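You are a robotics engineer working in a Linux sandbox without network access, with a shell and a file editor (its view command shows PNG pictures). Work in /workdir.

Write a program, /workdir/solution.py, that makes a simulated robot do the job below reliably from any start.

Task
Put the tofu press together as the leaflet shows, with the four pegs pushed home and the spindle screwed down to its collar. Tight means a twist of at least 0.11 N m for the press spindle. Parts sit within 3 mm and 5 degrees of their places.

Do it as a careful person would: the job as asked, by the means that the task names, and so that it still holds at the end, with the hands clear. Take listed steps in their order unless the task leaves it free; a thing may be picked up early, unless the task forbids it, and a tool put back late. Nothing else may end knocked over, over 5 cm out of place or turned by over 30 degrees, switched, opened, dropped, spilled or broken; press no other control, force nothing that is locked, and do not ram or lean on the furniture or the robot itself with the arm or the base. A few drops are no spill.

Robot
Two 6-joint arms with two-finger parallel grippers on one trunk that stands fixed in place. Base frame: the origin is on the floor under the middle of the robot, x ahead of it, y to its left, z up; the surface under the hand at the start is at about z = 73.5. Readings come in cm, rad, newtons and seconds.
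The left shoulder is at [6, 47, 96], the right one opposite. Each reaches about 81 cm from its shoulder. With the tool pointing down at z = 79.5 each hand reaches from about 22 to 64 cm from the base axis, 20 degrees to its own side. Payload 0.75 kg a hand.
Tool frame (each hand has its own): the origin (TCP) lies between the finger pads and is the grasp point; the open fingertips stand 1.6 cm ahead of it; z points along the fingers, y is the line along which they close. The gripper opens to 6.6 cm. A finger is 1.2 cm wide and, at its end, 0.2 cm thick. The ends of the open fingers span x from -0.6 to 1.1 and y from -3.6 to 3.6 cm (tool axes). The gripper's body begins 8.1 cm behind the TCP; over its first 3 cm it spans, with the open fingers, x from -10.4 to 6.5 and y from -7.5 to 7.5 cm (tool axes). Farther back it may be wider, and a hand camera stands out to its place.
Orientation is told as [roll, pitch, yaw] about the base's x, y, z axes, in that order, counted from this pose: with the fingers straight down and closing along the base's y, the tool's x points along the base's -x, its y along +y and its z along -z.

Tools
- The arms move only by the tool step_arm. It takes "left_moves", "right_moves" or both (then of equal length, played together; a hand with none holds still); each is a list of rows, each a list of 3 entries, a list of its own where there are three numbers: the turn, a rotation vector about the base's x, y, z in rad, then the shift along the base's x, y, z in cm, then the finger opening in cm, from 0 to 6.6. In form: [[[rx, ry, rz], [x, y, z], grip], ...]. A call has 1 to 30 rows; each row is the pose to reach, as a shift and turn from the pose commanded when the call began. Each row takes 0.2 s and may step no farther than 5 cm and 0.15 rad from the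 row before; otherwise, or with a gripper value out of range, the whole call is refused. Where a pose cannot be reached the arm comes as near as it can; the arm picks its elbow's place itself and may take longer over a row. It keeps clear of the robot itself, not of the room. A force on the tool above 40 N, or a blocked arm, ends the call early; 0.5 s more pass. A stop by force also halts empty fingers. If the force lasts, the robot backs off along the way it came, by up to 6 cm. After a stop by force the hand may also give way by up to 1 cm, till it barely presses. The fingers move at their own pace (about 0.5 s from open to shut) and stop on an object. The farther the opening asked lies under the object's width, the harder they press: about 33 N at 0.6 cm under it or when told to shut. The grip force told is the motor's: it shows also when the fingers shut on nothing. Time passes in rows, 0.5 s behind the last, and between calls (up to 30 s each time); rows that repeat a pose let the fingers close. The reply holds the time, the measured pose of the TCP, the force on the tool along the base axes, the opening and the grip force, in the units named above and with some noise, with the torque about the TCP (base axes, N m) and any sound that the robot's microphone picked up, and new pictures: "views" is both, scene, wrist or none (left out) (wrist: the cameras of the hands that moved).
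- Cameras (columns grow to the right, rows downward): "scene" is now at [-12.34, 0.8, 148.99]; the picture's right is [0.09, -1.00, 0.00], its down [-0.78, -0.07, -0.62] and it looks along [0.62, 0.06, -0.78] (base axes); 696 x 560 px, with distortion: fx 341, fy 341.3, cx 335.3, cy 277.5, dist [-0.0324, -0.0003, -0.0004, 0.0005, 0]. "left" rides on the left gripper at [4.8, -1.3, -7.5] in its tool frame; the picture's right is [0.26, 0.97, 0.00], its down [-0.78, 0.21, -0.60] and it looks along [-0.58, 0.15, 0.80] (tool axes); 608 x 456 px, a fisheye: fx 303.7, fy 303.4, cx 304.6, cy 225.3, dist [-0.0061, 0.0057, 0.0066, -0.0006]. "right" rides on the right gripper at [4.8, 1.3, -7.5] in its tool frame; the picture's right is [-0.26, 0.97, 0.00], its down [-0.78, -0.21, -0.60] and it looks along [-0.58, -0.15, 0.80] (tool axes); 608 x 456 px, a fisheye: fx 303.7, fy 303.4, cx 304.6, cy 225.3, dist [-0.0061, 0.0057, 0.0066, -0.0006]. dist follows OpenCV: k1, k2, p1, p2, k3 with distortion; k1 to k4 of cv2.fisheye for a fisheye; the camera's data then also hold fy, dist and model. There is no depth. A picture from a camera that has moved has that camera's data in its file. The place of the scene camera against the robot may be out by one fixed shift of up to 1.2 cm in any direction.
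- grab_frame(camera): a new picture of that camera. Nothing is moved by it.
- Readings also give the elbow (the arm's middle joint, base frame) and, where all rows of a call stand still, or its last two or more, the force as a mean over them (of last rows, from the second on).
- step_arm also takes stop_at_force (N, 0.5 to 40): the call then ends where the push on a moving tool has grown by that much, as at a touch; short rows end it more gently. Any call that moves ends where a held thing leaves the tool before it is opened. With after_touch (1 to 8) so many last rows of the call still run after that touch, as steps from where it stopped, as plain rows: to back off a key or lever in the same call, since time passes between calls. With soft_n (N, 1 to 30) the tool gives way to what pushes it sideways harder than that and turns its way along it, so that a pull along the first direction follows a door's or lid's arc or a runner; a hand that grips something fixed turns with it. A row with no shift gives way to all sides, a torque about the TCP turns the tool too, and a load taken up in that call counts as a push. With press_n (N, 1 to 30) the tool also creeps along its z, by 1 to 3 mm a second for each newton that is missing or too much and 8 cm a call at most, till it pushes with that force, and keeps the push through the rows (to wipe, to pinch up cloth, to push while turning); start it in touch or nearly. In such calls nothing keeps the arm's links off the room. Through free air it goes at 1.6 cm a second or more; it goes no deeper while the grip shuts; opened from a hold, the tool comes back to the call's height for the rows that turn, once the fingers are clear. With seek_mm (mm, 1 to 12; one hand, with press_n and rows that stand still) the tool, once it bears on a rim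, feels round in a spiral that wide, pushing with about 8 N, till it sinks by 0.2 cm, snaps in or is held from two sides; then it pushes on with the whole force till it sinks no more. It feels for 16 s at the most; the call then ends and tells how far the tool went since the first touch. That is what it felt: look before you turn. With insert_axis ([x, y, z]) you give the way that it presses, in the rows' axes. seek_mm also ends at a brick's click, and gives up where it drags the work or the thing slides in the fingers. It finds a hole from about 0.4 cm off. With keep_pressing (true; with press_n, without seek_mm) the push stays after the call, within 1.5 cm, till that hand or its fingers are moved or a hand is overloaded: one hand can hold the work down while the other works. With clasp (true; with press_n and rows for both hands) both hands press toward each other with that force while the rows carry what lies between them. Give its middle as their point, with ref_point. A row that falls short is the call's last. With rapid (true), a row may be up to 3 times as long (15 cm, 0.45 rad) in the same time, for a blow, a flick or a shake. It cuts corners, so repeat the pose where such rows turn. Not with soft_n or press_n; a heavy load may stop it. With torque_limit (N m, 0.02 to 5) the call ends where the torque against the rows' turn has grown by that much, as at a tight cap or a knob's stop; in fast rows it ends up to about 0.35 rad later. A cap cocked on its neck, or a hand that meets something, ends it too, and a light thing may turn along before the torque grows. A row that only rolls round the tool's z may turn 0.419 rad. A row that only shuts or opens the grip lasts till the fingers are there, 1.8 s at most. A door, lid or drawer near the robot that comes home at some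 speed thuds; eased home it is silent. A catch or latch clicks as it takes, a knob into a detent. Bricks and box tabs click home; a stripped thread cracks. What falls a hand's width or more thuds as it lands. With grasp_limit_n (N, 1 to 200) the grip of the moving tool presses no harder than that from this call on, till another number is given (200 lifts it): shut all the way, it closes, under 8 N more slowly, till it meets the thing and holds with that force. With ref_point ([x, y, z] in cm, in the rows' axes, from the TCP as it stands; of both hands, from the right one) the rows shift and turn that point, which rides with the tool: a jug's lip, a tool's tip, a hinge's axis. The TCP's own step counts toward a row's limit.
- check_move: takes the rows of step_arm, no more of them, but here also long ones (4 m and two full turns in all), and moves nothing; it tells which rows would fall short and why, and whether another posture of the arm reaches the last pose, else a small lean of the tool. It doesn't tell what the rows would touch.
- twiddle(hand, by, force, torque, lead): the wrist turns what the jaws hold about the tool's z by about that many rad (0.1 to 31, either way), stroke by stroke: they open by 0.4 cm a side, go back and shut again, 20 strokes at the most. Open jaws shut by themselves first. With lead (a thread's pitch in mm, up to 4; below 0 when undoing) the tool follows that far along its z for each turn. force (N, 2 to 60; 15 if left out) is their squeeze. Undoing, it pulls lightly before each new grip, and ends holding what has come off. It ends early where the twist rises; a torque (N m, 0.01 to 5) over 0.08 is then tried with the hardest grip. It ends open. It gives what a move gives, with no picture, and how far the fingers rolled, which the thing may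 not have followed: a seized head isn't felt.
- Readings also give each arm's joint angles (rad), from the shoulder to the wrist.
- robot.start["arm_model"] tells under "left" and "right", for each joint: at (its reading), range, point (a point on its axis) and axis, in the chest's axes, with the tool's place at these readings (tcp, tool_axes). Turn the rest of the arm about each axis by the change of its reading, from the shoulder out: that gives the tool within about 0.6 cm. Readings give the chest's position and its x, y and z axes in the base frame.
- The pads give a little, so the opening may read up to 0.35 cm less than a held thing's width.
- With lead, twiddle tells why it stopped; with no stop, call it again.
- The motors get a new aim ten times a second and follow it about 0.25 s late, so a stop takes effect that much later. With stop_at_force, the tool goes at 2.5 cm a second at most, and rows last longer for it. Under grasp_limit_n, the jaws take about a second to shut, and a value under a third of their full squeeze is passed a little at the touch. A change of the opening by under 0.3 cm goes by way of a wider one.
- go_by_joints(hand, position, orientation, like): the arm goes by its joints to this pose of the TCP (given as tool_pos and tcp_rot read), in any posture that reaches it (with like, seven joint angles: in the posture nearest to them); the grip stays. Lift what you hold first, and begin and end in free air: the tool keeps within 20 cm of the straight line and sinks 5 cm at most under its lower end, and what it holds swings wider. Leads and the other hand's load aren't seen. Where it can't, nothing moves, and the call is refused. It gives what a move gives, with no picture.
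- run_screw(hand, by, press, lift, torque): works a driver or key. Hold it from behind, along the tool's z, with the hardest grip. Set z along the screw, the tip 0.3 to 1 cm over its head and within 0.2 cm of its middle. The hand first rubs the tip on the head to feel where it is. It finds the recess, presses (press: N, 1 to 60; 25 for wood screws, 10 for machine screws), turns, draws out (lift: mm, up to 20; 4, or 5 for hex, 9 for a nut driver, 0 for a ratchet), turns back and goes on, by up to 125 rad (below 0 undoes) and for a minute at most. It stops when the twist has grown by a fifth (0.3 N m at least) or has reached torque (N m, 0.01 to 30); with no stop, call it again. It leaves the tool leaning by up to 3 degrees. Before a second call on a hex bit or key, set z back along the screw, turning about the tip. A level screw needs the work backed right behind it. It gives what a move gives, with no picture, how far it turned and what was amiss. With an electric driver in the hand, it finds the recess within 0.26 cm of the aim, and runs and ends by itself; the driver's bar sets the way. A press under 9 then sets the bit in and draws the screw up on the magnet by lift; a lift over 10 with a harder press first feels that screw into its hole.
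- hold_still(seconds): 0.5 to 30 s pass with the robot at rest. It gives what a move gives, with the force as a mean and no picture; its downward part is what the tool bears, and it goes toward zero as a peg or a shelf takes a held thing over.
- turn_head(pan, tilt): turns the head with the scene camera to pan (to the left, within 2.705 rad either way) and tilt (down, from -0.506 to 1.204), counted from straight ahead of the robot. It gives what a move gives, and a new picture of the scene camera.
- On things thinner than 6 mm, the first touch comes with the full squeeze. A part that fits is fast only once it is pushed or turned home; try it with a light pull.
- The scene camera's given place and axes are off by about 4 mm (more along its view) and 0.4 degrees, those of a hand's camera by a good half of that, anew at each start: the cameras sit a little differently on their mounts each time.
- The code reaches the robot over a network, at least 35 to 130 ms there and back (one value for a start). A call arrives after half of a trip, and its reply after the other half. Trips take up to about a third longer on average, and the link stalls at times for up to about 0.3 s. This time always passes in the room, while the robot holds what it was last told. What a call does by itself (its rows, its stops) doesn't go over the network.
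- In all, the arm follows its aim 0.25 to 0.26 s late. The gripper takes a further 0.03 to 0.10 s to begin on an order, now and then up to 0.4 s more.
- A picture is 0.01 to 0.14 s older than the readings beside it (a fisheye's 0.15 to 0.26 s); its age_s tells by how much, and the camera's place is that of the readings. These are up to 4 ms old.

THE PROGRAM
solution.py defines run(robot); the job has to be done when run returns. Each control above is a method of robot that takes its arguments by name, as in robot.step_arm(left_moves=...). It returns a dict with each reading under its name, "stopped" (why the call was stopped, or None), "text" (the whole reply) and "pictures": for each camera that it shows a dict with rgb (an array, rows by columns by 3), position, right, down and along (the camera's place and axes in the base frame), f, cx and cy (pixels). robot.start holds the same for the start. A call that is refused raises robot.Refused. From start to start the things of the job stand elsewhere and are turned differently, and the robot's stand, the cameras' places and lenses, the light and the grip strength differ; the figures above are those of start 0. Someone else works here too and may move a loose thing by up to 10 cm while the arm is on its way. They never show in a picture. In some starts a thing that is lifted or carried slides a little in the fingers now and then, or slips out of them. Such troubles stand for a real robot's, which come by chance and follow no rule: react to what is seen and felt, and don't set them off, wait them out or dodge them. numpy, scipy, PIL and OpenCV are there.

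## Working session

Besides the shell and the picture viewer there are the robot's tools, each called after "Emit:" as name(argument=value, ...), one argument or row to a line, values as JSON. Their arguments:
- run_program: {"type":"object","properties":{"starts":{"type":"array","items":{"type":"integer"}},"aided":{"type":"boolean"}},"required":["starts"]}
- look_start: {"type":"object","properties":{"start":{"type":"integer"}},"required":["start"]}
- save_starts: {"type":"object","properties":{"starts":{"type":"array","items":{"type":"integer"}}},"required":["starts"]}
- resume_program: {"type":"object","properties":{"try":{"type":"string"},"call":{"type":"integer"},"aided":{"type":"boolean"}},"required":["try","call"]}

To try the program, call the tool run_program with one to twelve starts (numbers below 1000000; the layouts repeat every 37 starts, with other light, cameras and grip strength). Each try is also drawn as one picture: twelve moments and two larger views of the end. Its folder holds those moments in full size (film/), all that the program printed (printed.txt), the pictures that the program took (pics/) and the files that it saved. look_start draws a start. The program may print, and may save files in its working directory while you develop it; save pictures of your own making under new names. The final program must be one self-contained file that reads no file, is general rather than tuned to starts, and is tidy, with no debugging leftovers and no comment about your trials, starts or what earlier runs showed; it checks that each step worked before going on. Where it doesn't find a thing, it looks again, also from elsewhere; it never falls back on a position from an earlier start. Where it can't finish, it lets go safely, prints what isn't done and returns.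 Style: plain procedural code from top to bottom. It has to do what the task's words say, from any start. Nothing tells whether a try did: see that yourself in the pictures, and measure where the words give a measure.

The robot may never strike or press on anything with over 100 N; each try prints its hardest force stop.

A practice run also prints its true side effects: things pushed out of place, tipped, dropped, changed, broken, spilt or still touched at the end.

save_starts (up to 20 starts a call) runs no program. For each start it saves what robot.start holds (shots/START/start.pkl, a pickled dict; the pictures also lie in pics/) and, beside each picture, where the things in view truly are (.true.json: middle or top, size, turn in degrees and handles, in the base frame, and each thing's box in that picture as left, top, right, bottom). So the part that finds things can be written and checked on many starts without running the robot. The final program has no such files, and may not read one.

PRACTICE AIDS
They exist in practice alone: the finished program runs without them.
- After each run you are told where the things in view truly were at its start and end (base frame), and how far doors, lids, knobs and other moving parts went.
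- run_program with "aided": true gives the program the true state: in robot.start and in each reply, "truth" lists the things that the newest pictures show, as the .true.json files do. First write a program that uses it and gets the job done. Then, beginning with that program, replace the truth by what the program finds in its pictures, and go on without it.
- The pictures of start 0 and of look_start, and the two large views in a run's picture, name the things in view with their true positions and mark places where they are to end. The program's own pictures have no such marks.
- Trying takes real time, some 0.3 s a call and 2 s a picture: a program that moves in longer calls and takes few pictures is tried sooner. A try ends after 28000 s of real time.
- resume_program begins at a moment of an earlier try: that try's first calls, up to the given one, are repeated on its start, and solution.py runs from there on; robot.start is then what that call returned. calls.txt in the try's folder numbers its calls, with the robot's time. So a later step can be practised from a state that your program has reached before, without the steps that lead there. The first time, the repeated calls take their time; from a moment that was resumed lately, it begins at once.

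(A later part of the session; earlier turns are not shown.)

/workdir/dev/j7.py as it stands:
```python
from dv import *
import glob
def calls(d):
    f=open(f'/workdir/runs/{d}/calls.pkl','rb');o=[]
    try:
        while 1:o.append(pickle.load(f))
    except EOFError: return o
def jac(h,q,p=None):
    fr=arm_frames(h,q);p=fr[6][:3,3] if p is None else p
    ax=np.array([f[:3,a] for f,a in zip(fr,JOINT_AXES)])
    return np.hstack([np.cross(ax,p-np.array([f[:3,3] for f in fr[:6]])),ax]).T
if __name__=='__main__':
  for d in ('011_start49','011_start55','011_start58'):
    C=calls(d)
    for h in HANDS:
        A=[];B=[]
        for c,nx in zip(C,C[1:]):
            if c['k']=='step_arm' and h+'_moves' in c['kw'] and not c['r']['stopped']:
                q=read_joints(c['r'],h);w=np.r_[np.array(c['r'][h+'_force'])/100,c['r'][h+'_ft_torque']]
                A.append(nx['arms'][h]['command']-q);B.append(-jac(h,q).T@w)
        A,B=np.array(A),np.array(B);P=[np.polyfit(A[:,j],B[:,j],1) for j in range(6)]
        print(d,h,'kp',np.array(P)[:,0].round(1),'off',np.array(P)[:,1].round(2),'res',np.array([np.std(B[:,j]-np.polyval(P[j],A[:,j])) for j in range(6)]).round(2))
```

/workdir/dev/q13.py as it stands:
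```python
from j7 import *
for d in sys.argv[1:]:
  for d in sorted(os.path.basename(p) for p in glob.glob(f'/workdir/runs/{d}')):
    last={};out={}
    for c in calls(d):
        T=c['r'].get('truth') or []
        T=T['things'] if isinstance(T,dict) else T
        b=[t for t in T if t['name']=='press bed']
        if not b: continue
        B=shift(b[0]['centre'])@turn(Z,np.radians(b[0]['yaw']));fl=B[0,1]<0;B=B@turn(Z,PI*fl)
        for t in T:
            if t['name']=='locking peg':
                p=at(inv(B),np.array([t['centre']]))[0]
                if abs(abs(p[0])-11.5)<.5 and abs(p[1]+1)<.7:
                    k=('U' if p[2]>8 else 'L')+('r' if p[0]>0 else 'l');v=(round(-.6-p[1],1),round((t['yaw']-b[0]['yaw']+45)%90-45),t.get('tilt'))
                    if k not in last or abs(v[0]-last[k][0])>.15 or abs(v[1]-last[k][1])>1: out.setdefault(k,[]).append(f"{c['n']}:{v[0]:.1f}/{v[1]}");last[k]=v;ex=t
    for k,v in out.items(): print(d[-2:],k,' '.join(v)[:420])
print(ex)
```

```bash
cd /workdir/dev; python q13.py 013_start59 013_start78 013_start103; W=200 ./lg 013_start59 1125 1140 | grep -v "tighten\|GRIP left spindle\|Traceback"; echo; W=200 ./lg 013_start78 1205 1400 | grep -v "tighten\|GRIP left spindle\|Traceback\|travel\|REGAIN\|reach_for" | head -90
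```

```text
59 Ll 207:0.7/1 211:0.0/3 215:0.0/-8 868:0.1/-6 872:0.1/-8 935:0.1/-5 939:0.2/-8 1129:0.3/-6 1181:0.1/-6 1280:0.8/-15
59 Lr 279:0.6/0 283:0.2/-1 287:0.2/-9 301:0.1/-4 302:0.1/-7 303:0.1/0 797:0.1/-4 801:0.1/0 868:0.1/-3 869:0.1/-5 872:0.1/-1 909:0.1/-8 931:0.1/-5 939:0.1/-9 1279:0.4/1 1280:0.8/-15
59 Ul 860:0.7/2 864:-0.3/2 872:0.0/-4 909:-0.2/-3 910:0.0/-4 915:0.2/-5 927:-0.1/-3 935:-0.2/-1 939:0.1/-5 975:0.0/-7 979:0.2/-8 994:-0.3/-3 995:0.1/-7 1024:0.0/-2 1025:0.1/-4 1045:-0.1/-5 1046:0.2/-5 1064:0.4/-6 1068:0.2/-5 1069:0.4/-7 1088:0.6/-7 1105:0.3/-7 1106:0.7/-8 1110:0.7/-6 1111:0.5/-5 1112:0.7/-6 1117:0.4/-5 1118:0.7/-6 1129:0.4/-4 1130:0.8/-6 1145:0.5/-5 1146:0.8/-6 1161:-0.3/-3 1162:0.0/-4 1215:-0.2/-4 1216:0.
59 Ur 927:0.7/0 931:-0.3/0 939:0.0/4 979:0.2/4 994:0.0/3 995:0.2/4 1031:0.2/2 1046:0.3/4 1068:0.1/3 1069:0.3/3 1081:0.3/1 1092:0.3/3 1122:0.5/2 1128:0.3/2 1145:-0.3/2 1146:0.1/5 1161:-0.1/5 1162:0.1/5 1229:0.4/4 1230:0.1/5 1235:0.4/3 1236:0.2/5 1242:0.4/2 1243:0.2/4 1259:-0.2/-1 1260:0.1/3 1273:0.1/-6 1275:0.5/-6
78 Ll 340:1.0/-1 344:0.0/-1 1285:0.2/-2 1362:-0.0/1 1365:0.0/-1
78 Lr 416:0.3/0 420:0.1/1 424:0.1/-2 1258:0.0/0 1261:0.1/2 1291:0.1/0
78 Ul 959:0.2/0 963:-0.3/0 967:0.0/-1 1037:-0.2/0 1041:0.1/-2 1077:0.2/0 1100:0.0/0 1102:0.2/0 1119:0.3/2 1120:0.3/0 1126:0.1/0 1127:0.3/0 1137:0.4/2 1144:0.4/-1 1167:0.5/1 1174:0.4/-1 1185:0.6/0 1191:0.6/-2 1209:0.6/0 1210:0.6/-2 1226:0.4/-2 1227:0.7/-2 1241:-0.1/2 1242:0.1/0 1284:-0.1/1 1286:0.1/0 1310:-0.2/0 1311:0.2/0 1322:-0.0/1 1323:0.3/1 1342:-0.2/2 1343:-0.0/1 1379:-0.2/1 1380:-0.0/1
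78 Ur 1029:0.7/0 1033:-0.1/1 1041:0.1/-16 1108:0.3/-17 1125:0.1/-15 1126:0.3/-17 1155:0.3/-15 1156:0.4/-17 1173:0.4/-15 1180:0.5/-17 1192:0.5/-19 1197:0.5/-17 1203:0.4/-15 1210:0.5/-17 1226:-0.0/-15 1227:0.2/-18 1241:-0.1/-15 1242:0.2/-18 1284:0.0/-16 1285:0.2/-18 1290:0.1/-16 1291:0.1/-18 1298:0.3/-19 1299:0.1/-17 1304:0.1/-14 1305:0.1/-16 1310:0.4/-17 1311:0.1/-16 1316:0.4/-15 1317:0.1/-16 1322:0.4/-16 1323:0.1/-16 1342:
03 Ll 164:1.1/2 168:0.2/2 172:-0.0/1 173:0.2/2 176:0.1/0 688:0.0/2 1057:0.2/3
03 Lr 231:1.0/0 235:0.2/-1 532:0.2/3
03 Ul 747:0.3/0 751:-0.2/0 755:-0.0/-5 805:-0.2/-3 817:0.0/-4 839:-0.3/-4 840:0.0/-6 904:0.0/-4 929:0.1/-2 941:0.3/-2 942:0.1/-2 961:0.3/-3 972:0.1/-1 973:0.4/-3 978:0.1/-3 979:0.4/-3 996:0.4/-1 1001:0.3/-6 1008:0.2/-4 1010:0.4/-4 1026:0.0/-3 1027:0.4/-4 1041:-0.1/-1 1042:-0.0/-3 1055:0.0/3
03 Ur 817:0.7/4 821:0.0/3 825:0.2/2 839:-0.2/0 840:0.2/0 878:-0.0/0 882:0.2/0 929:0.3/2 977:0.3/0 1026:-0.2/0 1027:0.1/1 1055:0.2/-2 1191:-0.2/-2 1192:0.1/0
{'name': 'locking peg', 'centre': [53.5, -11.6, 92.4], 'size': [1.6, 6.8, 1.6], 'yaw': -72.0, 'tilt': 16, 'foot_top_z': [91.2, 93.6]}
1126 1354.4 LOOK l 0.1s bed:20/0.78 spindle:88/0.51 bed [-8.41 0.05 89.63] mis[-0.05 0.05 0.49][0.1 -0.4 -0.4]
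1132 1364.5 LOOK l 0.1s bed:15/0.80 spindle:87/0.53 bed [-8.41 0.03 89.63] mis[0.02 0.04 0.37][0.6 -0.2 -1.7]
1134 1367.0 get_clear.glide l n4 e[-0.08 0.02 0.04] F[12.6,-11.9,2.3] mis[0.02 0.04 0.37][0.6 -0.2 -1.7]
1134 1367.0 JOB inspect upper right peg
1135 1370.5 look_at.travel r n13 e[-0.14 0.01 0.21] F[-7.2,-4.3,-1.2] w6.55
1137 1371.2 REGAIN peg 3 True
1137 1371.2 LOOK r 0.6s bed:140/0.65 lid:38/0.55 upright 2:12/0.49 block:17/0.36 peg 2:19/0.60 peg 3:40/0.65 peg 4:22/0.62 bed [-8.43 0.02 89.76] 
1137 1371.2 JOB fit_part upper right peg
1138 1378.5 poke.travel r n25 e[0.02 -0.3 -0.33] F[0.0,0.1,3.5] mis[-0.2 0.34 0.47][4.3 1.6 7.4]
1140 1379.3 LOOK r 0.1s bed:19/0.60 lid:13/0.53 block:12/0.36 peg 3:28/0.60 bed [-8.43 0.02 89.84] mis[-0.2 0.39 0.48][4.5 1.5 7.3]

1207 1579.3 LOOK l 0.1s bed:17/0.75 spindle:83/0.65 bed [-17.17 1.6 92.64] mis[0.06 0.14 0.49][1. -0.5 -2.5]
1213 1588.9 LOOK l 0.5s bed:19/0.82 spindle:84/0.61 bed [-17.18 1.63 92.64] mis[0.01 0.11 0.43][0.7 -0.1 3.3]
1215 1591.6 get_clear.glide l n3 e[0.06 0.06 0.12] F[1.9,-2.3,-5.5] mis[0.01 0.11 0.43][0.7 -0.1 3.3]
1215 1591.6 JOB inspect upper right peg
1218 1598.1 LOOK r 0.6s bed:49/0.79 peg 1:13/0.71 peg 2:27/0.52 peg 3:40/0.74 peg 4:9/0.54 bed [-17.2 1.64 92.85] 
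1218 1598.1 JOB fit_part upper right peg
1221 1606.3 LOOK r 0.1s bed:85/0.74 peg 1:35/0.65 peg 3:19/0.76 bed [-17.21 1.6 92.84] mis[-0.25 0.14 0.56][4.9 1.1 0.1]
1222 1607.6 poke.glide r n3 e[-0.12 0.2 0.04] F[-4.1,-8.8,2.8] mis[-0.25 0.14 0.56][4.9 1.1 0.1]
1223 1608.6 poke.glide r n2 e[-0.03 0.04 -0.03] F[-5.2,-8.6,4.2] mis[-0.25 0.14 0.56][4.9 1.1 0.1]
1225 1609.4 LOOK r 0.1s bed:82/0.73 peg 1:37/0.65 peg 3:17/0.72 bed [-17.21 1.6 92.81] mis[-0.19 0.19 0.54][5.1 1.1 0.1]
1226 1611.5 poke.glide r n7 e[-0.26 0.18 0.02] F[-5.7,-8.2,3.5] mis[-0.19 0.19 0.54][5.1 1.1 0.1]
1227 1613.0 poke.glide r n5 e[0.13 -0.17 0.1] F[5.7,10.3,-7.1] mis[-0.2 0.24 0.][5.1 1.1 0.1]
1228 1614.2 poke.glide r n3 e[0.06 -0.1 0.13] F[4.7,9.2,-6.8] mis[-0.2 0.24 0.][5.1 1.1 0.1]
1230 1615.0 LOOK r 0.1s bed:81/0.69 peg 1:36/0.72 peg 3:19/0.76 bed [-17.2 1.57 92.81] mis[-0.08 0.28 0.03][5.7 -0.2 0.1]
1230 1615.0 JOB inspect upper left peg
1233 1620.2 LOOK l 0.6s bed:91/0.75 block:10/0.49 peg 2:33/0.76 peg 3:12/0.79 peg 4:14/0.62 bed [-17.2 1.58 92.71] 
1233 1620.2 JOB fit_part upper left peg
1236 1626.0 LOOK l 0.1s bed:35/0.60 peg 2:31/0.71 bed [-17.21 1.59 92.72] mis[-0.12 0.03 0.68][1.8 3.2 -0.]
1237 1627.3 poke.glide l n3 e[0.04 -0.05 -0.15] F[-3.2,5.9,3.5] mis[-0.12 0.03 0.68][1.8 3.2 -0.]
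1238 1628.3 poke.glide l n2 e[0.09 -0.04 0.04] F[-4.2,6.4,3.1] mis[-0.12 0.03 0.68][1.8 3.2 -0.]
1240 1629.0 LOOK l 0.1s bed:34/0.62 peg 2:21/0.74 bed [-17.22 1.59 92.71] mis[-0.12 0.02 0.69][1.8 3.2 -0.]
1241 1631.1 poke.glide l n7 e[-0.14 -0.36 0.18] F[-5.1,5.9,3.7] mis[-0.12 0.02 0.69][1.8 3.2 -0.]
1242 1632.9 poke.glide l n6 e[-0.06 0.05 0.1] F[4.2,-6.9,-5.6] mis[-0.15 0.04 0.][1.8 3.2 -0.]
1243 1634.0 poke.glide l n3 e[-0.09 -0.03 0.05] F[4.9,-6.6,-6.2] mis[-0.15 0.04 0.][1.8 3.2 -0.]
1245 1634.8 LOOK l 0.5s bed:38/0.64 peg 2:31/0.78 bed [-17.23 1.6 92.95] mis[-0.35 0.02 0.02][0.2 6.3 0.]
1245 1634.8 JOB inspect lower right peg
1249 1644.4 LOOK r 0.5s bed:143/0.74 peg 1:26/0.73 bed [-17.24 1.62 92.96] 
1249 1644.4 JOB fit_part lower right peg
1253 1654.7 LOOK r 0.1s bed:79/0.68 peg 1:35/0.69 peg 3:35/0.65 bed [-17.24 1.62 93.01] mis[-0.12 0.06 0.15][1.1 2.3 0.]
1254 1656.1 poke.glide r n3 e[-0.1 0.12 -0.02] F[-6.6,-7.2,4.5] mis[-0.12 0.06 0.15][1.1 2.3 0.]
1255 1657.0 poke.glide r n2 e[0.08 -0.02 -0.04] F[-5.3,-6.5,4.4] mis[-0.12 0.06 0.15][1.1 2.3 0.]
1257 1657.8 LOOK r 0.1s bed:76/0.61 peg 1:26/0.74 peg 3:19/0.61 bed [-17.25 1.63 93.01] mis[-0.12 0.1 0.16][1.7 2.4 -0.]
1258 1659.5 poke.glide r n5 e[-0.32 0.16 -0.15] F[-7.7,-8.8,6.1] mis[-0.12 0.1 0.16][1.7 2.4 -0.]
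1259 1660.6 poke.glide r n2 e[-0.38 0.2 -0.16] F[-4.9,-2.3,-5.4] mis[-0.12 0.1 0.16][1.7 2.4 -0.]
1260 1661.5 poke.glide r n2 e[-0.36 0.2 -0.03] F[-6.6,-4.4,0.6] mis[-0.12 0.1 0.16][1.7 2.4 -0.]
1261 1663.1 poke.glide r n5 e[0.2 -0.16 0.12] F[5.3,7.7,-7.1] mis[-0.12 0.11 0.][1.7 2.4 -0.]
1262 1664.3 poke.glide r n3 e[0.12 -0.09 0.12] F[5.7,6.3,-7.4] mis[-0.12 0.11 0.][1.7 2.4 -0.]
1264 1665.0 LOOK r 0.5s bed:82/0.66 peg 1:25/0.80 peg 3:32/0.71 bed [-17.26 1.63 93.16] mis[-0.04 0.36 -0.15][3.6 1.6 -0.]
1264 1665.0 JOB inspect lower left peg
1267 1672.1 LOOK l 0.6s bed:157/0.66 peg 2:25/0.80 peg 4:22/0.75 bed [-17.21 1.61 93.] 
1267 1672.1 JOB inspect upper right peg
1271 1681.0 LOOK r 0.7s bed:145/0.74 block:20/0.54 peg 1:30/0.70 peg 3:37/0.76 bed [-17.21 1.64 92.96] 
1271 1681.0 JOB inspect upper left peg
1274 1685.9 LOOK l 0.7s bed:90/0.74 block:16/0.55 peg 2:42/0.72 peg 3:20/0.67 peg 4:31/0.73 bed [-17.2 1.64 92.89] 
1278 1696.3 LOOK l 0.1s bed:78/0.73 spindle:86/0.62 bed [-17.21 1.64 92.88] mis[0. 0.05 0.43][0.3 -0.2 4.]
1282 1699.5 LOOK l 0.1s bed:66/0.73 spindle:92/0.60 bed [-17.21 1.64 92.91] mis[-0.01 0.05 0.42][0.2 -0. 4.]
1288 1708.3 LOOK l 0.1s bed:17/0.73 spindle:86/0.63 bed [-17.19 1.63 92.82] mis[-0.16 0.2 0.32][0.5 0.9 0.2]
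1294 1717.7 LOOK l 0.1s bed:21/0.71 spindle:88/0.68 block:20/0.49 bed [-17.2 1.67 92.92] mis[-0.13 0.15 0.23][0.9 0.7 6.1]
1301 1735.0 LOOK l 0.1s bed:21/0.82 spindle:88/0.65 block:19/0.55 bed [-17.21 1.67 92.84] mis[-0.11 -0.03 0.2][0. 1.1 1.7]
1307 1752.1 LOOK l 0.1s bed:25/0.78 spindle:86/0.67 block:16/0.54 bed [-17.22 1.68 92.95] mis[-0.08 0.05 0.11][0.5 0.8 2.5]
1313 1768.0 LOOK l 0.1s bed:22/0.78 spindle:89/0.65 bed [-17.22 1.67 92.99] mis[-0.05 0.08 0.04][0.4 0.5 6.4]
1316 1773.7 TEXT stopped in row 3 (left hand): the torque grew by the amount asked; the commanded pose is now the measured one
1319 1776.5 LOOK l 0.1s bed:73/0.73 spindle:94/0.66 peg 2:21/0.51 bed [-17.26 1.66 92.95] mis[-0.06 0.05 0.02][0.4 0.7 4.1]
1322 1780.8 TEXT stopped in row 4 (left hand): the torque grew by the amount asked; the commanded pose is now the measured one
1325 1783.6 LOOK l 0.1s bed:70/0.75 spindle:88/0.63 peg 2:17/0.52 bed [-17.25 1.64 92.88] mis[-0.05 0.11 0.][0.7 0.8 -1.2]
1327 1786.1 get_clear.glide l n4 e[-0.11 0.04 -0.47] F[10.6,-12.7,0.3] mis[-0.05 0.11 0.][0.7 0.8 -1.2]
1327 1786.1 JOB inspect upper right peg
1330 1793.0 LOOK r 0.6s bed:118/0.73 peg 1:21/0.55 peg 2:10/0.45 peg 3:38/0.70 bed [-17.21 1.64 92.84] 
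1330 1793.0 JOB inspect upper left peg
1333 1798.4 LOOK l 0.6s bed:59/0.75 peg 2:46/0.80 bed [-17.21 1.62 92.86] 
1333 1798.4 JOB fit_part upper left peg
1337 1808.5 LOOK l 0.1s bed:18/0.76 peg 2:23/0.78 bed [-17.21 1.62 92.8] mis[-0.32 -0.05 0.34][-1. 5.7 0.]
1338 1809.8 poke.glide l n3 e[-0.02 0.03 0.03] F[-1.8,0.8,-5.9] mis[-0.32 -0.05 0.34][-1. 5.7 0.]
1339 1810.7 poke.glide l n2 e[0.01 -0.02 -0.01] F[-3.0,6.0,4.1] mis[-0.32 -0.05 0.34][-1. 5.7 0.]
1341 1811.5 LOOK l 0.1s peg 2:18/0.79 bed [-17.21 1.62 92.78] mis[-0.35 -0.07 0.35][-1. 6. 0.]
1342 1813.4 poke.glide l n6 e[-0.11 -0.09 -0.01] F[-4.9,6.0,3.2] mis[-0.35 -0.07 0.35][-1. 6. 0.]
1343 1815.0 poke.glide l n5 e[0.02 0.07 0.03] F[4.4,-6.3,-5.4] mis[-0.39 -0.08 0.][-1. 6. 0.]
1344 1816.2 poke.glide l n3 e[0.05 0.09 -0.04] F[3.9,-6.7,-6.0] mis[-0.39 -0.08 0.][-1. 6. 0.]
1346 1816.9 LOOK l 0.5s bed:12/0.75 peg 2:24/0.83 bed [-17.2 1.65 92.78] mis[-0.35 -0.09 0.01][-1.4 5.8 0.1]
1346 1816.9 JOB inspect lower right peg
1349 1823.2 LOOK r 0.6s bed:158/0.70 peg 1:25/0.76 peg 2:20/0.79 peg 3:32/0.79 bed [-17.23 1.63 92.85] 
1349 1823.2 JOB inspect lower left peg
1353 1833.6 LOOK l 0.5s bed:119/0.79 peg 4:31/0.80 bed [-17.21 1.6 92.84] 
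1353 1833.6 JOB fit_part lower left peg
1357 1844.6 LOOK l 0.1s bed:62/0.80 peg 4:35/0.69 bed [-17.2 1.59 92.82] mis[-0.12 0.01 0.22][0.9 1.5 6.6]
1358 1845.9 poke.glide l n3 e[0. 0.02 -0.08] F[-4.4,5.2,4.1] mis[-0.12 0.01 0.22][0.9 1.5 6.6]
1359 1846.9 poke.glide l n2 e[0.02 0.09 -0.03] F[-4.5,4.7,4.2] mis[-0.12 0.01 0.22][0.9 1.5 6.6]
1361 1847.7 LOOK l 0.6s bed:77/0.79 peg 4:29/0.67 bed [-17.19 1.6 92.84] mis[-0.08 0.01 0.22][0.7 1.3 6.6]
1362 1850.0 poke.glide l n6 e[-0.31 -0.24 -0.1] F[-6.6,5.6,5.4] mis[-0.08 0.01 0.22][0.7 1.3 6.6]
1363 1851.0 poke.glide l n2 e[-0.36 -0.32 -0.11] F[-2.9,0.3,-5.2] mis[-0.08 0.01 0.22][0.7 1.3 6.6]
1364 1852.2 poke.glide l n2 e[-0.34 -0.34 -0.06] F[-0.1,-3.0,-6.7] mis[-0.08 0.01 0.22][0.7 1.3 6.6]
1365 1853.8 poke.glide l n5 e[-0.03 0.01 0.06] F[4.3,-3.9,-6.6] mis[-0.09 0.01 0.][0.7 1.3 6.6]
1366 1855.0 poke.glide l n3 e[0. -0.02 0.05] F[4.4,-5.7,-7.5] mis[-0.09 0.01 0.][0.7 1.3 6.6]
1368 1855.8 LOOK l 0.6s bed:65/0.78 peg 4:26/0.79 bed [-17.18 1.61 92.81] mis[-0.32 0.13 -0.04][2.3 3.6 6.6]
1368 1855.8 JOB inspect upper right peg
1371 1861.5 LOOK r 0.6s bed:104/0.81 peg 1:25/0.81 peg 3:38/0.77 bed [-17.17 1.61 92.86] 
1371 1861.5 JOB fit_part upper right peg
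1374 1869.0 LOOK r 0.1s bed:20/0.75 peg 3:29/0.67 bed [-17.17 1.62 92.9] mis[-0.14 0.29 0.16][4.5 1.7 0.1]
1375 1870.3 poke.glide r n3 e[-0.15 0.12 -0.02] F[-5.2,-7.7,3.8] mis[-0.14 0.29 0.16][4.5 1.7 0.1]
1376 1871.3 poke.glide r n2 e[-0.04 0.15 0.07] F[-4.9,-8.5,3.5] mis[-0.14 0.29 0.16][4.5 1.7 0.1]
```

```bash
cd /workdir; ls; wc -l src/*; ls dev | head -100; cat dev/cap.py; cat build.py
```

```text
build.py
dev
old
pics
runs
shots
solution.py
src
start0
   169 src/10_math.py
   162 src/20_models.py
   146 src/30_state.py
   215 src/40_vision.py
   188 src/45_search.py
   432 src/50_plan.py
   185 src/60_motion.py
   121 src/65_look.py
   679 src/70_task.py
  2297 total
a.png
an1.py
b.png
ba.pkl
ba.py
ba2.pkl
ba2.py
bg
cam.py
cap.py
d2.py
d3.py
d4.py
dims.py
dv.py
e1.py
e_tmp.py
ed.py
err.pkl
err.py
err2.py
exp1.py
exp2.py
fing.py
fr.py
furn.py
g1.py
geo0.py
grip.py
idx.py
index.pkl
j1.py
j10.pkl
j10.py
j11.py
j12.py
j13.py
j14.py
j2.py
j3.py
j4.py
j5.py
j6.py
j7.py
j8.py
j9.py
k1.py
k2.py
k3.py
k4.py
k5.py
lay.py
lg
lib0.py
lib1.py
o1.txt
o2.txt
q1.py
q10.py
q11.py
q12.py
q13.py
q14.py
q2.py
q3.py
q4.py
q5.py
q6.py
q7.py
q8.py
q9.py
s1.txt
s2.txt
sm.py
sol.py
sol_011.py
sp_a.pkl
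sp_b.pkl
spindles.pkl
stop1.py
stub.py
sub1.py
sv.py
sv2.py
sv3.py
sv4.py
t1.py
t2.py
t3.py
t4.py
t5.py
tail.py
top.py
v1.py
v2.py
v3.py
v4.py
v5.py
vis0.py
w1.py
_send = send
def send(robot, *a, **k):
    if DEV['t'] > 2300: raise SystemError('time')
    return _send(robot, *a, **k)
import glob,sys
src=''.join(open(f).read() for f in sorted(glob.glob('/workdir/src/*.py'))).rstrip()+'\n'
open('/workdir/dev/sol.py','w').write(src)
if len(sys.argv)>1:
    open('/workdir/solution.py','w').write(src+''.join('\n\n'+open(f'/workdir/dev/{t}.py').read() for t in sys.argv[1:] if t!='final'))
print(src.count('\n'),'lines')
```

```bash
cd /workdir; cat src/70_task.py | head -420
```

```text
# ---------------------------------------------------------------- the leaflet

def job(label, kind, seat, depth, tips, guides=(), floor=0.0):
    """One part to fit.

    It goes in along its own -z toward its seat in the bed's axes, from the height at which its
    tips meet their holes (depth) to the one at which pushing ends (floor). Guides are the
    earlier jobs whose parts it goes into or onto, one for each tip. Tries counts how often it
    has had to be pushed again.
    """
    return dict(label=label, kind=kind, seat=seat, depth=depth, hover=depth + 2.6, floor=floor,
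                tips=np.array(tips, float), guides=guides, tries=0)


def leaflet():
    ends, origin, level = (("left", -1), ("right", 1)), [(0, 0, 0)], turn(X, PI / 2)
    jobs = [job(f"{end} upright", "upright", shift((a * SOCKET_X, 0, PLATE)), 3.6, [(-1.5, 0, 0), (1.5, 0, 0)])
            for end, a in ends]
    jobs += [job(f"lower {end} peg", "peg", shift((a * SOCKET_X, PEG_SHANK - 1.84, PLATE + LOWER_HOLE)) @ level,
                 PEG_SHANK, origin) for end, a in ends]
    jobs += [job(f"{end} slat", "slat", shift((a * SLAT_X, 0, PLATE)), 1.05, [(0, -2.2, 0), (0, 2.2, 0)])
             for end, a in ends]
    jobs += [job(f"{end} long side", "long side", shift((0, b * LONG_Y, PLATE)), 0.7, [(-4.5, 0, 0), (4.5, 0, 0)])
             for end, b in (("far", 1), ("near", -1))]
    jobs += [job(f"{end} short side", "short side", shift((a * SHORT_X, 0, PLATE)) @ turn(Z, PI / 2), 6.0,
                 [(-LONG_Y, 0, 1.5), (LONG_Y, 0, 1.5)], ("near long side", "far long side")) for end, a in ends]
    jobs += [job("lid", "lid", shift((0, 0, PLATE + 1.6)), 4.4, [(-5.8, 0, 0), (5.8, 0, 0)],
                 ("left short side", "right short side")),
             job("block", "block", shift((0, 0, PLATE + 5.8)), 1.0, origin, ("lid",)),
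             job("beam", "beam", shift((0, 0, PLATE + SHOULDER_Z)), 4.6, [(-SOCKET_X, 0, 0), (SOCKET_X, 0, 0)],
                 ("left upright", "right upright"))]
    jobs += [job(f"upper {end} peg", "peg", shift((a * SOCKET_X, PEG_SHANK - 1.8, PLATE + UPPER_HOLE)) @ level,
                 PEG_SHANK - 0.8, origin, (f"{end} upright",)) for end, a in ends]
    return jobs + [job("spindle", "spindle", shift((0, 0, PLATE + SHOULDER_Z + BEAM_TOP - COLLAR_Z)), COLLAR_Z,
                       origin, ("beam",), COLLAR_Z - THREAD_Z)]


JOBS = {entry["label"]: entry for entry in leaflet()}
# Once a part of the second kind is in, those of the first kind can no longer leave their places.
HELD_DOWN_BY = {"upright": "slat", "slat": "lid", "long side": "short side", "short side": "lid", "lid": "block",
                "block": "spindle", "beam": "spindle"}


def job_for(name):
    """The next job that takes a part of this kind."""
    return min((entry for entry in JOBS.values() if entry["kind"] == PARTS[name]), key=lambda entry: entry["label"] in FITTED)


def nearest_twin(name, pose):
    """Of the poses in which a part looks the same, the one nearest to how it is turned now."""
    twins = pose @ symmetries(name)
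    return twins[np.argmax((twins[:, :3, :3] * pose_of(name)[:3, :3]).sum((1, 2)))]


def seat_of(job):
    return bed_frame() @ job["seat"]


def goal_of(job):
    """A job's seat, shifted and turned by as much as its guides stand off theirs."""
    seat, tips, moved = seat_of(job), job["tips"], []
    if not job["guides"] or any(FITTED.get(label) not in PARENT for label in job["guides"]):
        return seat
    for tip, label in zip(tips, job["guides"]):
        name = FITTED[label]
        moved.append(at(inv(seat) @ pose_of(name) @ inv(nearest_twin(name, seat_of(JOBS[label]))) @ seat, tip[None])[0])
    span = moved[-1] - moved[0]
    return seat @ shift(np.mean(moved - tips, 0) * [1, 1, len(moved) == 1]) @ turn(Z, np.arctan2(span[Y], span[X]))


def misfit(name, job):
    """How high a part stands over its goal, how far its tips are off sideways, and how far it leans."""
    error = inv(nearest_twin(name, goal_of(job))) @ pose_of(name)
    off = at(error, job["tips"]) - job["tips"]
    return off[:, Z].mean(), norm(off[:, :2]).max(), np.arccos(min(1, error[Z, Z]))


def is_started(name, job):
    height, aside, lean = misfit(name, job)
    return -0.6 < height < job["depth"] - 0.3 and aside < 0.6 and lean < 0.25


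def is_home(name, job, slack=0.0):
    """Whether a part is down in its place; the spindle only has to be down on its thread."""
    height, _, lean = misfit(name, job)
    allowed = {"spindle": 0.3, "peg": 0.13}.get(job["kind"], 0.18) + slack
    return is_started(name, job) and height < job["floor"] + allowed and (lean < 0.065 + slack / 4 or job["kind"] == "peg")


# ---------------------------------------------------------------- handling parts

def grip(robot, hand, name, grasp, width):
    """Shut the fingers on a part and check that they have it."""
    set_grip(robot, hand, 0)
    loosen(name, [0.08, 0.3, 0.08, 0.1, 0.02, 0.1], pose_of(hand) @ shift(PAD))
    if not width - 0.6 < ARMS[hand]["width"] < width + 0.3:
        set_grip(robot, hand, jaw_opening(hand, name, pose_of(hand), max(width, ARMS[hand]["width"])))
        raise RuntimeError(f"the {hand} hand missed the {PARTS[name]}")
    ARMS[hand]["holding"] = width
    attach(name, hand)
    slid = to_step(LOCAL[name] @ grasp) * [1, 0, 1, 0, 1, 0]
    constrain(hand, name, grasp @ inv(from_step(slid)), [9, 0.04, 9, 0.015, 9, 0.015])


def reach_for(robot, hand, name, grasp, width):
    """Bring the open fingers round a part, making sure on the way that it is still there."""
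    planned = pose_of(name) @ grasp
    cameras = HANDS if PARENT[name] in HANDS else [hand]

    def check():
        moved = to_step(inv(planned) @ pose_of(name) @ grasp)
        if norm(moved[:3]) > 1.5 or norm(moved[3:]) > 0.25:
            raise RuntimeError(f"the {PARTS[name]} has moved")

    travel(robot, hand, joints_for(hand, planned @ shift((0, 0, -STANDOFF))), jaw_opening(hand, name, planned, width))
    if not is_seen(look(robot, cameras, held_by(OTHER[hand]))[1], name) and PARENT[name] == "mat" and name != "bed":
        del PARENT[name]
        raise RuntimeError(f"the {PARTS[name]} is no longer where it was")
    check()
    settle(robot, hand, pose_of(name) @ grasp @ shift((0, 0, -3.3)), planned[:3, Z], 0.2)
    glide(robot, hand, pose_of(name) @ grasp @ shift((0, 0, -1.1)))
    look(robot, cameras)
    check()
    glide(robot, hand, pose_of(name) @ grasp, 0.6, 0.4)
    if norm((pose_of(hand) - pose_of(name) @ grasp)[:3, 3]) > 0.18:
        glide(robot, hand, pose_of(name) @ grasp, learning=0)


def take(robot, hand, name, grasp, width):
    reach_for(robot, hand, name, grasp, width)
    grip(robot, hand, name, grasp, width)


def back_off(robot, hand, name):
    """Open the fingers round a part and draw the hand away."""
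    back = -pose_of(hand)[:3, Z]
    set_grip(robot, hand, jaw_opening(hand, name, pose_of(hand), ARMS[hand]["holding"]))
    get_clear(robot, hand, [back, unit(back + UP), UP])


def let_go(robot, name, support):
    """Leave a part to a support, and look at how it stands."""
    hand = PARENT[name]
    attach(name, support)
    back_off(robot, hand, name)
    loosen(name, 1.5 * JOLT)
    shaken(hand)
    look(robot, doubted=name)


def shaken(hand):
    """Allow for what a hand's push may have done to its load, to the bed, and to the parts within their play."""
    may_slip(hand, 1)
    loosen("bed", JOLT * FLAT)
    for name in bodies():
        if PARENT[name] == "bed":
            loosen(name, JOLT * [1, 1, 0.3, 0.5, 0.5, 0.5] * (1 if LOCAL[name][Z, 3] > 3 else 0.3))
            if name in SEATS:
                free = 9 * (PARTS[name] in ("peg", "spindle"))
                constrain(name, "bed", SEATS[name], [0.3, 0.3, 0.2 + free, 0.08, 0.08, 0.08 + free])


def put_down(robot, name):
    """Set a held part down on a free spot of the mat."""
    hand = PARENT[name]
    draw_out(robot, hand)
    get_clear(robot, hand, [UP])
    pose = plan_rest(job_for(name), hand, name, inv(LOCAL[name]), ARMS[hand]["holding"])[1]
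    if pose is None:
        raise RuntimeError(f"there is no room to set the {PARTS[name]} down")
    travel(robot, hand, joints_for(hand, shift(4 * UP) @ pose @ inv(LOCAL[name])))
    look(robot, [hand], name)
    settle(robot, hand, shift(UP) @ pose @ inv(LOCAL[name]), -UP, 0.25)
    glide(robot, hand, shift(-0.3 * UP) @ pose @ inv(LOCAL[name]), 0.4, 0)
    let_go(robot, name, "mat")


def hand_over(robot, name, job, variety):
    """Pass a part to the other hand, in a grasp that suits the job or one from which it can be passed back.

    Failing both, it is passed in any grasp or set down, by turns.
    """
    giver, (tools, widths, penalties) = PARENT[name], GRASPS[PARTS[name]]

    def plan(costs):
        return best_handover(name, giver, inv(LOCAL[name])[None], [ARMS[giver]["holding"]], np.zeros(1), costs)[2:]

    taken, pose = plan(final_costs(OTHER[giver], name, job))
    if pose is None:
        taken, pose = plan(relay_costs(OTHER[giver], name, job))
    suits = pose is not None
    if not suits and variety % 2:
        taken, pose = plan(penalties)
    if pose is None:
        put_down(robot, name)
    else:
        travel(robot, giver, joints_for(giver, pose @ inv(LOCAL[name])))
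        take(robot, OTHER[giver], name, tools[taken], widths[taken[1]])
        back_off(robot, giver, name)
    if not suits:
        raise RuntimeError("the grasp does not suit yet")


def slide(robot, name, hand, grasp, width, steps):
    """Slide a part over the mat: gripped or, with no width, under the fingertips."""
    reach_for(robot, hand, name, grasp, width)
    if width:
        set_grip(robot, hand, 0)
    poses = pose_of(name) @ steps[[0, *range(len(steps))]]
    follow(robot, hand, joints_for(hand, shift(-UP * (width == 0)) @ poses @ grasp), 0)
    put(name, "mat", poses[-1], RESTING)
    ARMS[hand]["holding"] = width
    back_off(robot, hand, name)
    survey(robot)


def make_way(robot, names, suits, variety):
    """Set aside the neighbour that keeps a test from holding for one of some parts, or slide that part to where it holds.

    If neither helps, the nearest neighbour goes.
    """
    nearer = np.vstack([at(pose_of(name), model(name)["points"]) for name in names]) - (1, 0, 0)
    gaps = {other: body_distance(other, at(inv(pose_of(other)), nearer)).min()
            for other in bodies()[2:] if other not in names and PARENT[other] == "mat"}
    near = [other for other in sorted(gaps, key=gaps.get) if gaps[other] < 12 and PARTS[other] not in RACK_SLOTS]
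    if any(set_aside(robot, other, variety) for other in near if without(other, lambda: any(map(suits, names)))):
        return
    for name in names:
        plan = plan_slide(name, lambda: suits(name)) if name == "bed" or is_flat(name) else None
        if plan:
            return slide(robot, name, *plan)
    if not any(set_aside(robot, other, variety) for other in near):
        raise RuntimeError(f"the {PARTS[names[0]]} is out of reach")


def set_aside(robot, name, variety):
    """Move a part to a free spot within reach; False if that cannot be done.

    Jaws that come askew either turn the part square as they shut or hold it by its corners.
    """
    picks = {hand: easiest_pick(name, hand, variety) for hand in HANDS}
    costs = {hand: plan_rest(job_for(name), hand, name, *pick[:2])[0] for hand, pick in picks.items() if pick}
    if min(costs.values(), default=np.inf) == np.inf:
        return False
    hand = min(costs, key=costs.get)
    grasp, width, skewed = picks[hand]
    reach_for(robot, hand, name, skewed, width + min(1.2, 4 * norm(to_step(inv(grasp) @ skewed)[3:])))
    set_grip(robot, hand, 0)
    if ARMS[hand]["width"] < width + 0.15:
        LOCAL[name] = LOCAL[name] @ skewed @ inv(grasp)
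    else:
        grasp, width = skewed, min(ARMS[hand]["width"], width + 1.5)
    grip(robot, hand, name, grasp, width)
    put_down(robot, name)
    return True


def is_flat(name):
    return np.ptp(at(pose_of(name), model(name)["points"])[:, Z]) < 3.2


def draw_bed_near(robot, job, variety):
    """Take a step toward having the bed within reach of both arms; True once it is."""
    if bed_excess() < (5 if "far long side" in FITTED else 1):
        return True
    plan = plan_slide("bed", lambda: bed_excess() < -1 and pose_of("bed")[X, 3] < WORK_SPOT[X, 3] + 2)
    if plan:
        slide(robot, "bed", *plan)
    else:
        make_way(robot, ["bed"], lambda name: bed_excess() < -0.5, variety)
    return False


def is_shut_off(name):
    """Whether the press, as it stands when a part's turn comes, keeps both hands from that part."""
    state, spare = remember(), [other for other in PARTS if other != name]
    for earlier in JOBS.values():
        other = next((other for other in spare if PARTS[other] == earlier["kind"]), None)
        if other is None:
            break
        spare.remove(other)
        put(other, "bed", seat_of(earlier), JOLT)
    grippable = is_grippable(name)
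    restore(state)
    return not grippable


def fetch_early(robot, job, variety):
    """Take a step toward having a part where it can be picked up when its turn comes; True once it is."""
    name = job["label"]
    job["tries"] += 1
    if name not in PARENT or job["tries"] > 3 or not is_shut_off(name):
        return True
    if not set_aside(robot, name, variety):
        make_way(robot, [name], is_grippable, variety)
    return False


# ---------------------------------------------------------------- fitting parts

def tool_at(name, job, height, aside=(0, 0)):
    """The tool's pose that holds a part at a height over its goal."""
    return nearest_twin(name, goal_of(job)) @ shift((*aside, height)) @ inv(LOCAL[name])


def watch(robot, name, job, anew):
    """Bring the free hand's camera to where it sees a part meet its place; anew, from another side."""
    hand = PARENT[name]
    tips, mouth = at(pose_of(name), job["tips"]), at(goal_of(job), job["tips"] + (0, 0, job["depth"]))
    own = at(pose_of(name), model(name)["points"])
    press = np.vstack([at(pose_of(other), model(other)["points"]) for other in ["bed", *FITTED.values()]])
    groups = [points[np.argsort(norm(points - spot))[:count]] for points, spots, count in
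              ((own, tips, 50), (press, mouth, 80)) for spot in spots]
    seated = tool_at(name, job, 0)
    sweep = joints_for(hand, np.array([pose_of(hand), seated, seated @ shift((0, 0, -STANDOFF))]))
    lines = [mouth.mean(0) - pose_of(each + " camera")[:3, 3] for each in (HANDS if anew else [hand])]
    q = plan_view(OTHER[hand], groups, (16, 20, 25, 32), (0.4, 0.65, 0.9, 1.15), sweep, lines)
    travel(robot, OTHER[hand], parking(OTHER[hand]) if q is None else q)


def line_up(robot, name, job, aside):
    """Hold a part half a stride over the mouth of its place, as exactly as the cameras can tell."""
    hand, heading, height = PARENT[name], -goal_of(job)[:3, Z], job["depth"] + STRIDE / 2
    settle(robot, hand, tool_at(name, job, height + 0.5, aside), heading, 0, at(LOCAL[name], job["tips"]), 1)
    for attempt in range(3):
        tool, tips = tool_at(name, job, height, aside), at(LOCAL[name], job["tips"])
        if off_line(at(tool, tips) - at(pose_of(hand), tips), heading) < 0.08 * attempt:
            break
        settle(robot, hand, tool, heading, 0.06, tips)
        look(robot)


def approach(name, job, aside):
    """The postures of the run-up that ends half a stride inside the mouth of a part's place."""
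    tool = tool_at(name, job, job["depth"] + STRIDE / 2, aside)
    return run_up(PARENT[name], tool, -goal_of(job)[:3, Z], at(tool @ LOCAL[name], job["tips"]).mean(0))


def look_after_push(robot, name):
    shaken(PARENT[name])
    look(robot, doubted="bed" if PARTS[name] == "peg" else None)


def rub(robot, name, job):
    """Move a part round in a small spiral while it bears lightly on what stops it."""
    hand, height, share = PARENT[name], misfit(name, job)[0] - 0.45, np.linspace(0, 1, 20)[1:, None]
    spiral = 0.3 * np.minimum(share / 0.75, (1 - share) / 0.25) ** 0.7 * np.c_[np.cos(17 * share), np.sin(17 * share)]
    follow(robot, hand, joints_for(hand, np.array([tool_at(name, job, height, aside) for aside in spiral])), 0)


def start_in(robot, name, job):
    """Bring a part through the mouth of its place; where it lands on the rim, try again a little aside."""
    hand, twin = PARENT[name], nearest_twin(name, goal_of(job))
    aside = -0.06 * twin[Z, :2]  # a level push rises a little as it sets off
    line_up(robot, name, job, aside)
    follow(robot, hand, approach(name, job, aside)[-1:], 0)
    for _ in range(5):
        error = (at(inv(nearest_twin(name, goal_of(job))) @ pose_of(name), job["tips"]) - job["tips"]).mean(0)
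        if error[Z] < job["depth"] - 0.2:
            break
        aside = np.clip(0.5 * aside - 0.3 * error[:2] + RANDOM.normal(0, 0.04, 2), -0.2, 0.2)
        far, near, there, beyond = approach(name, job, aside)
        follow(robot, hand, [there, near, far, far, near, *np.linspace(there, beyond, 4)], 0)
    look_after_push(robot, name)
    if not is_started(name, job):
        rub(robot, name, job)
        look_after_push(robot, name)


def push_home(robot, name, job):
    """Push a started part on in steps, rubbing it free where it sticks; True once it goes no farther."""
    hand, level, stalls = PARENT[name], job["kind"] == "peg", 0
    while stalls < 4 and is_started(name, job):
        before = misfit(name, job)[0]
        step = 1.0 if level or before > job["depth"] - 1.1 else 1.6
        aim = max(job["floor"] - (0.2 if level else 0.4), before - step) - (0.05 if level else 0.2) * stalls
        glide(robot, hand, tool_at(name, job, aim), 0.6, 0)
        look_after_push(robot, name)
        if aim < job["floor"] - 0.15 and is_home(name, job, 0.3 if level else 0.06 * stalls):
            return True
        if before - misfit(name, job)[0] < 0.35:
            stalls += 1
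            rub(robot, name, job)
            look_after_push(robot, name)
    return False


def draw_out(robot, hand):
    """Draw a hand's load straight back if it is in or at the mouth of its place; a fitted part is let go."""
    name = held_by(hand)
    if name in SEATS:
        let_go(robot, name, "bed")
    elif name:
        job = job_for(name)
        height, aside, _ = misfit(name, job)
        if -2 < height < job["depth"] + 0.6 and aside < 2.5:
            glide(robot, hand, shift((job["depth"] + 1.2 - height) * pose_of(name)[:3, Z]) @ pose_of(hand), learning=0)
            look_after_push(robot, name)


def poke(robot, name, job):
    """Push a started peg home with the fingertips, which leave it again without dragging it."""
    hand, tool = plan_poke(name, job)

    def tool_before(height):
        return goal_of(job) @ shift((0, 0, height)) @ tool

    travel(robot, hand, joints_for(hand, tool_before(misfit(name, job)[0] + POKE_RUN)), POKE_OPENING)
    look(robot, [hand])
    for gap in (1.9, 0.9):
        glide(robot, hand, tool_before(misfit(name, job)[0] + gap), 0.6)
    look(robot, [hand])
    for _ in range(3):
        short = (inv(goal_of(job)) @ pose_of(hand) @ inv(tool))[Z, 3]
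        if short > 0.03:
            glide(robot, hand, tool_before(-0.25 - short * (short < 0.4)), 0.25, 0)
    LOCAL[name] = LOCAL[name] @ shift((0, 0, -misfit(name, job)[0]))
    glide(robot, hand, tool_before(0.6), 0.15, 0)
    glide(robot, hand, tool_before(POKE_RUN))
    loosen(name, JOLT)
```

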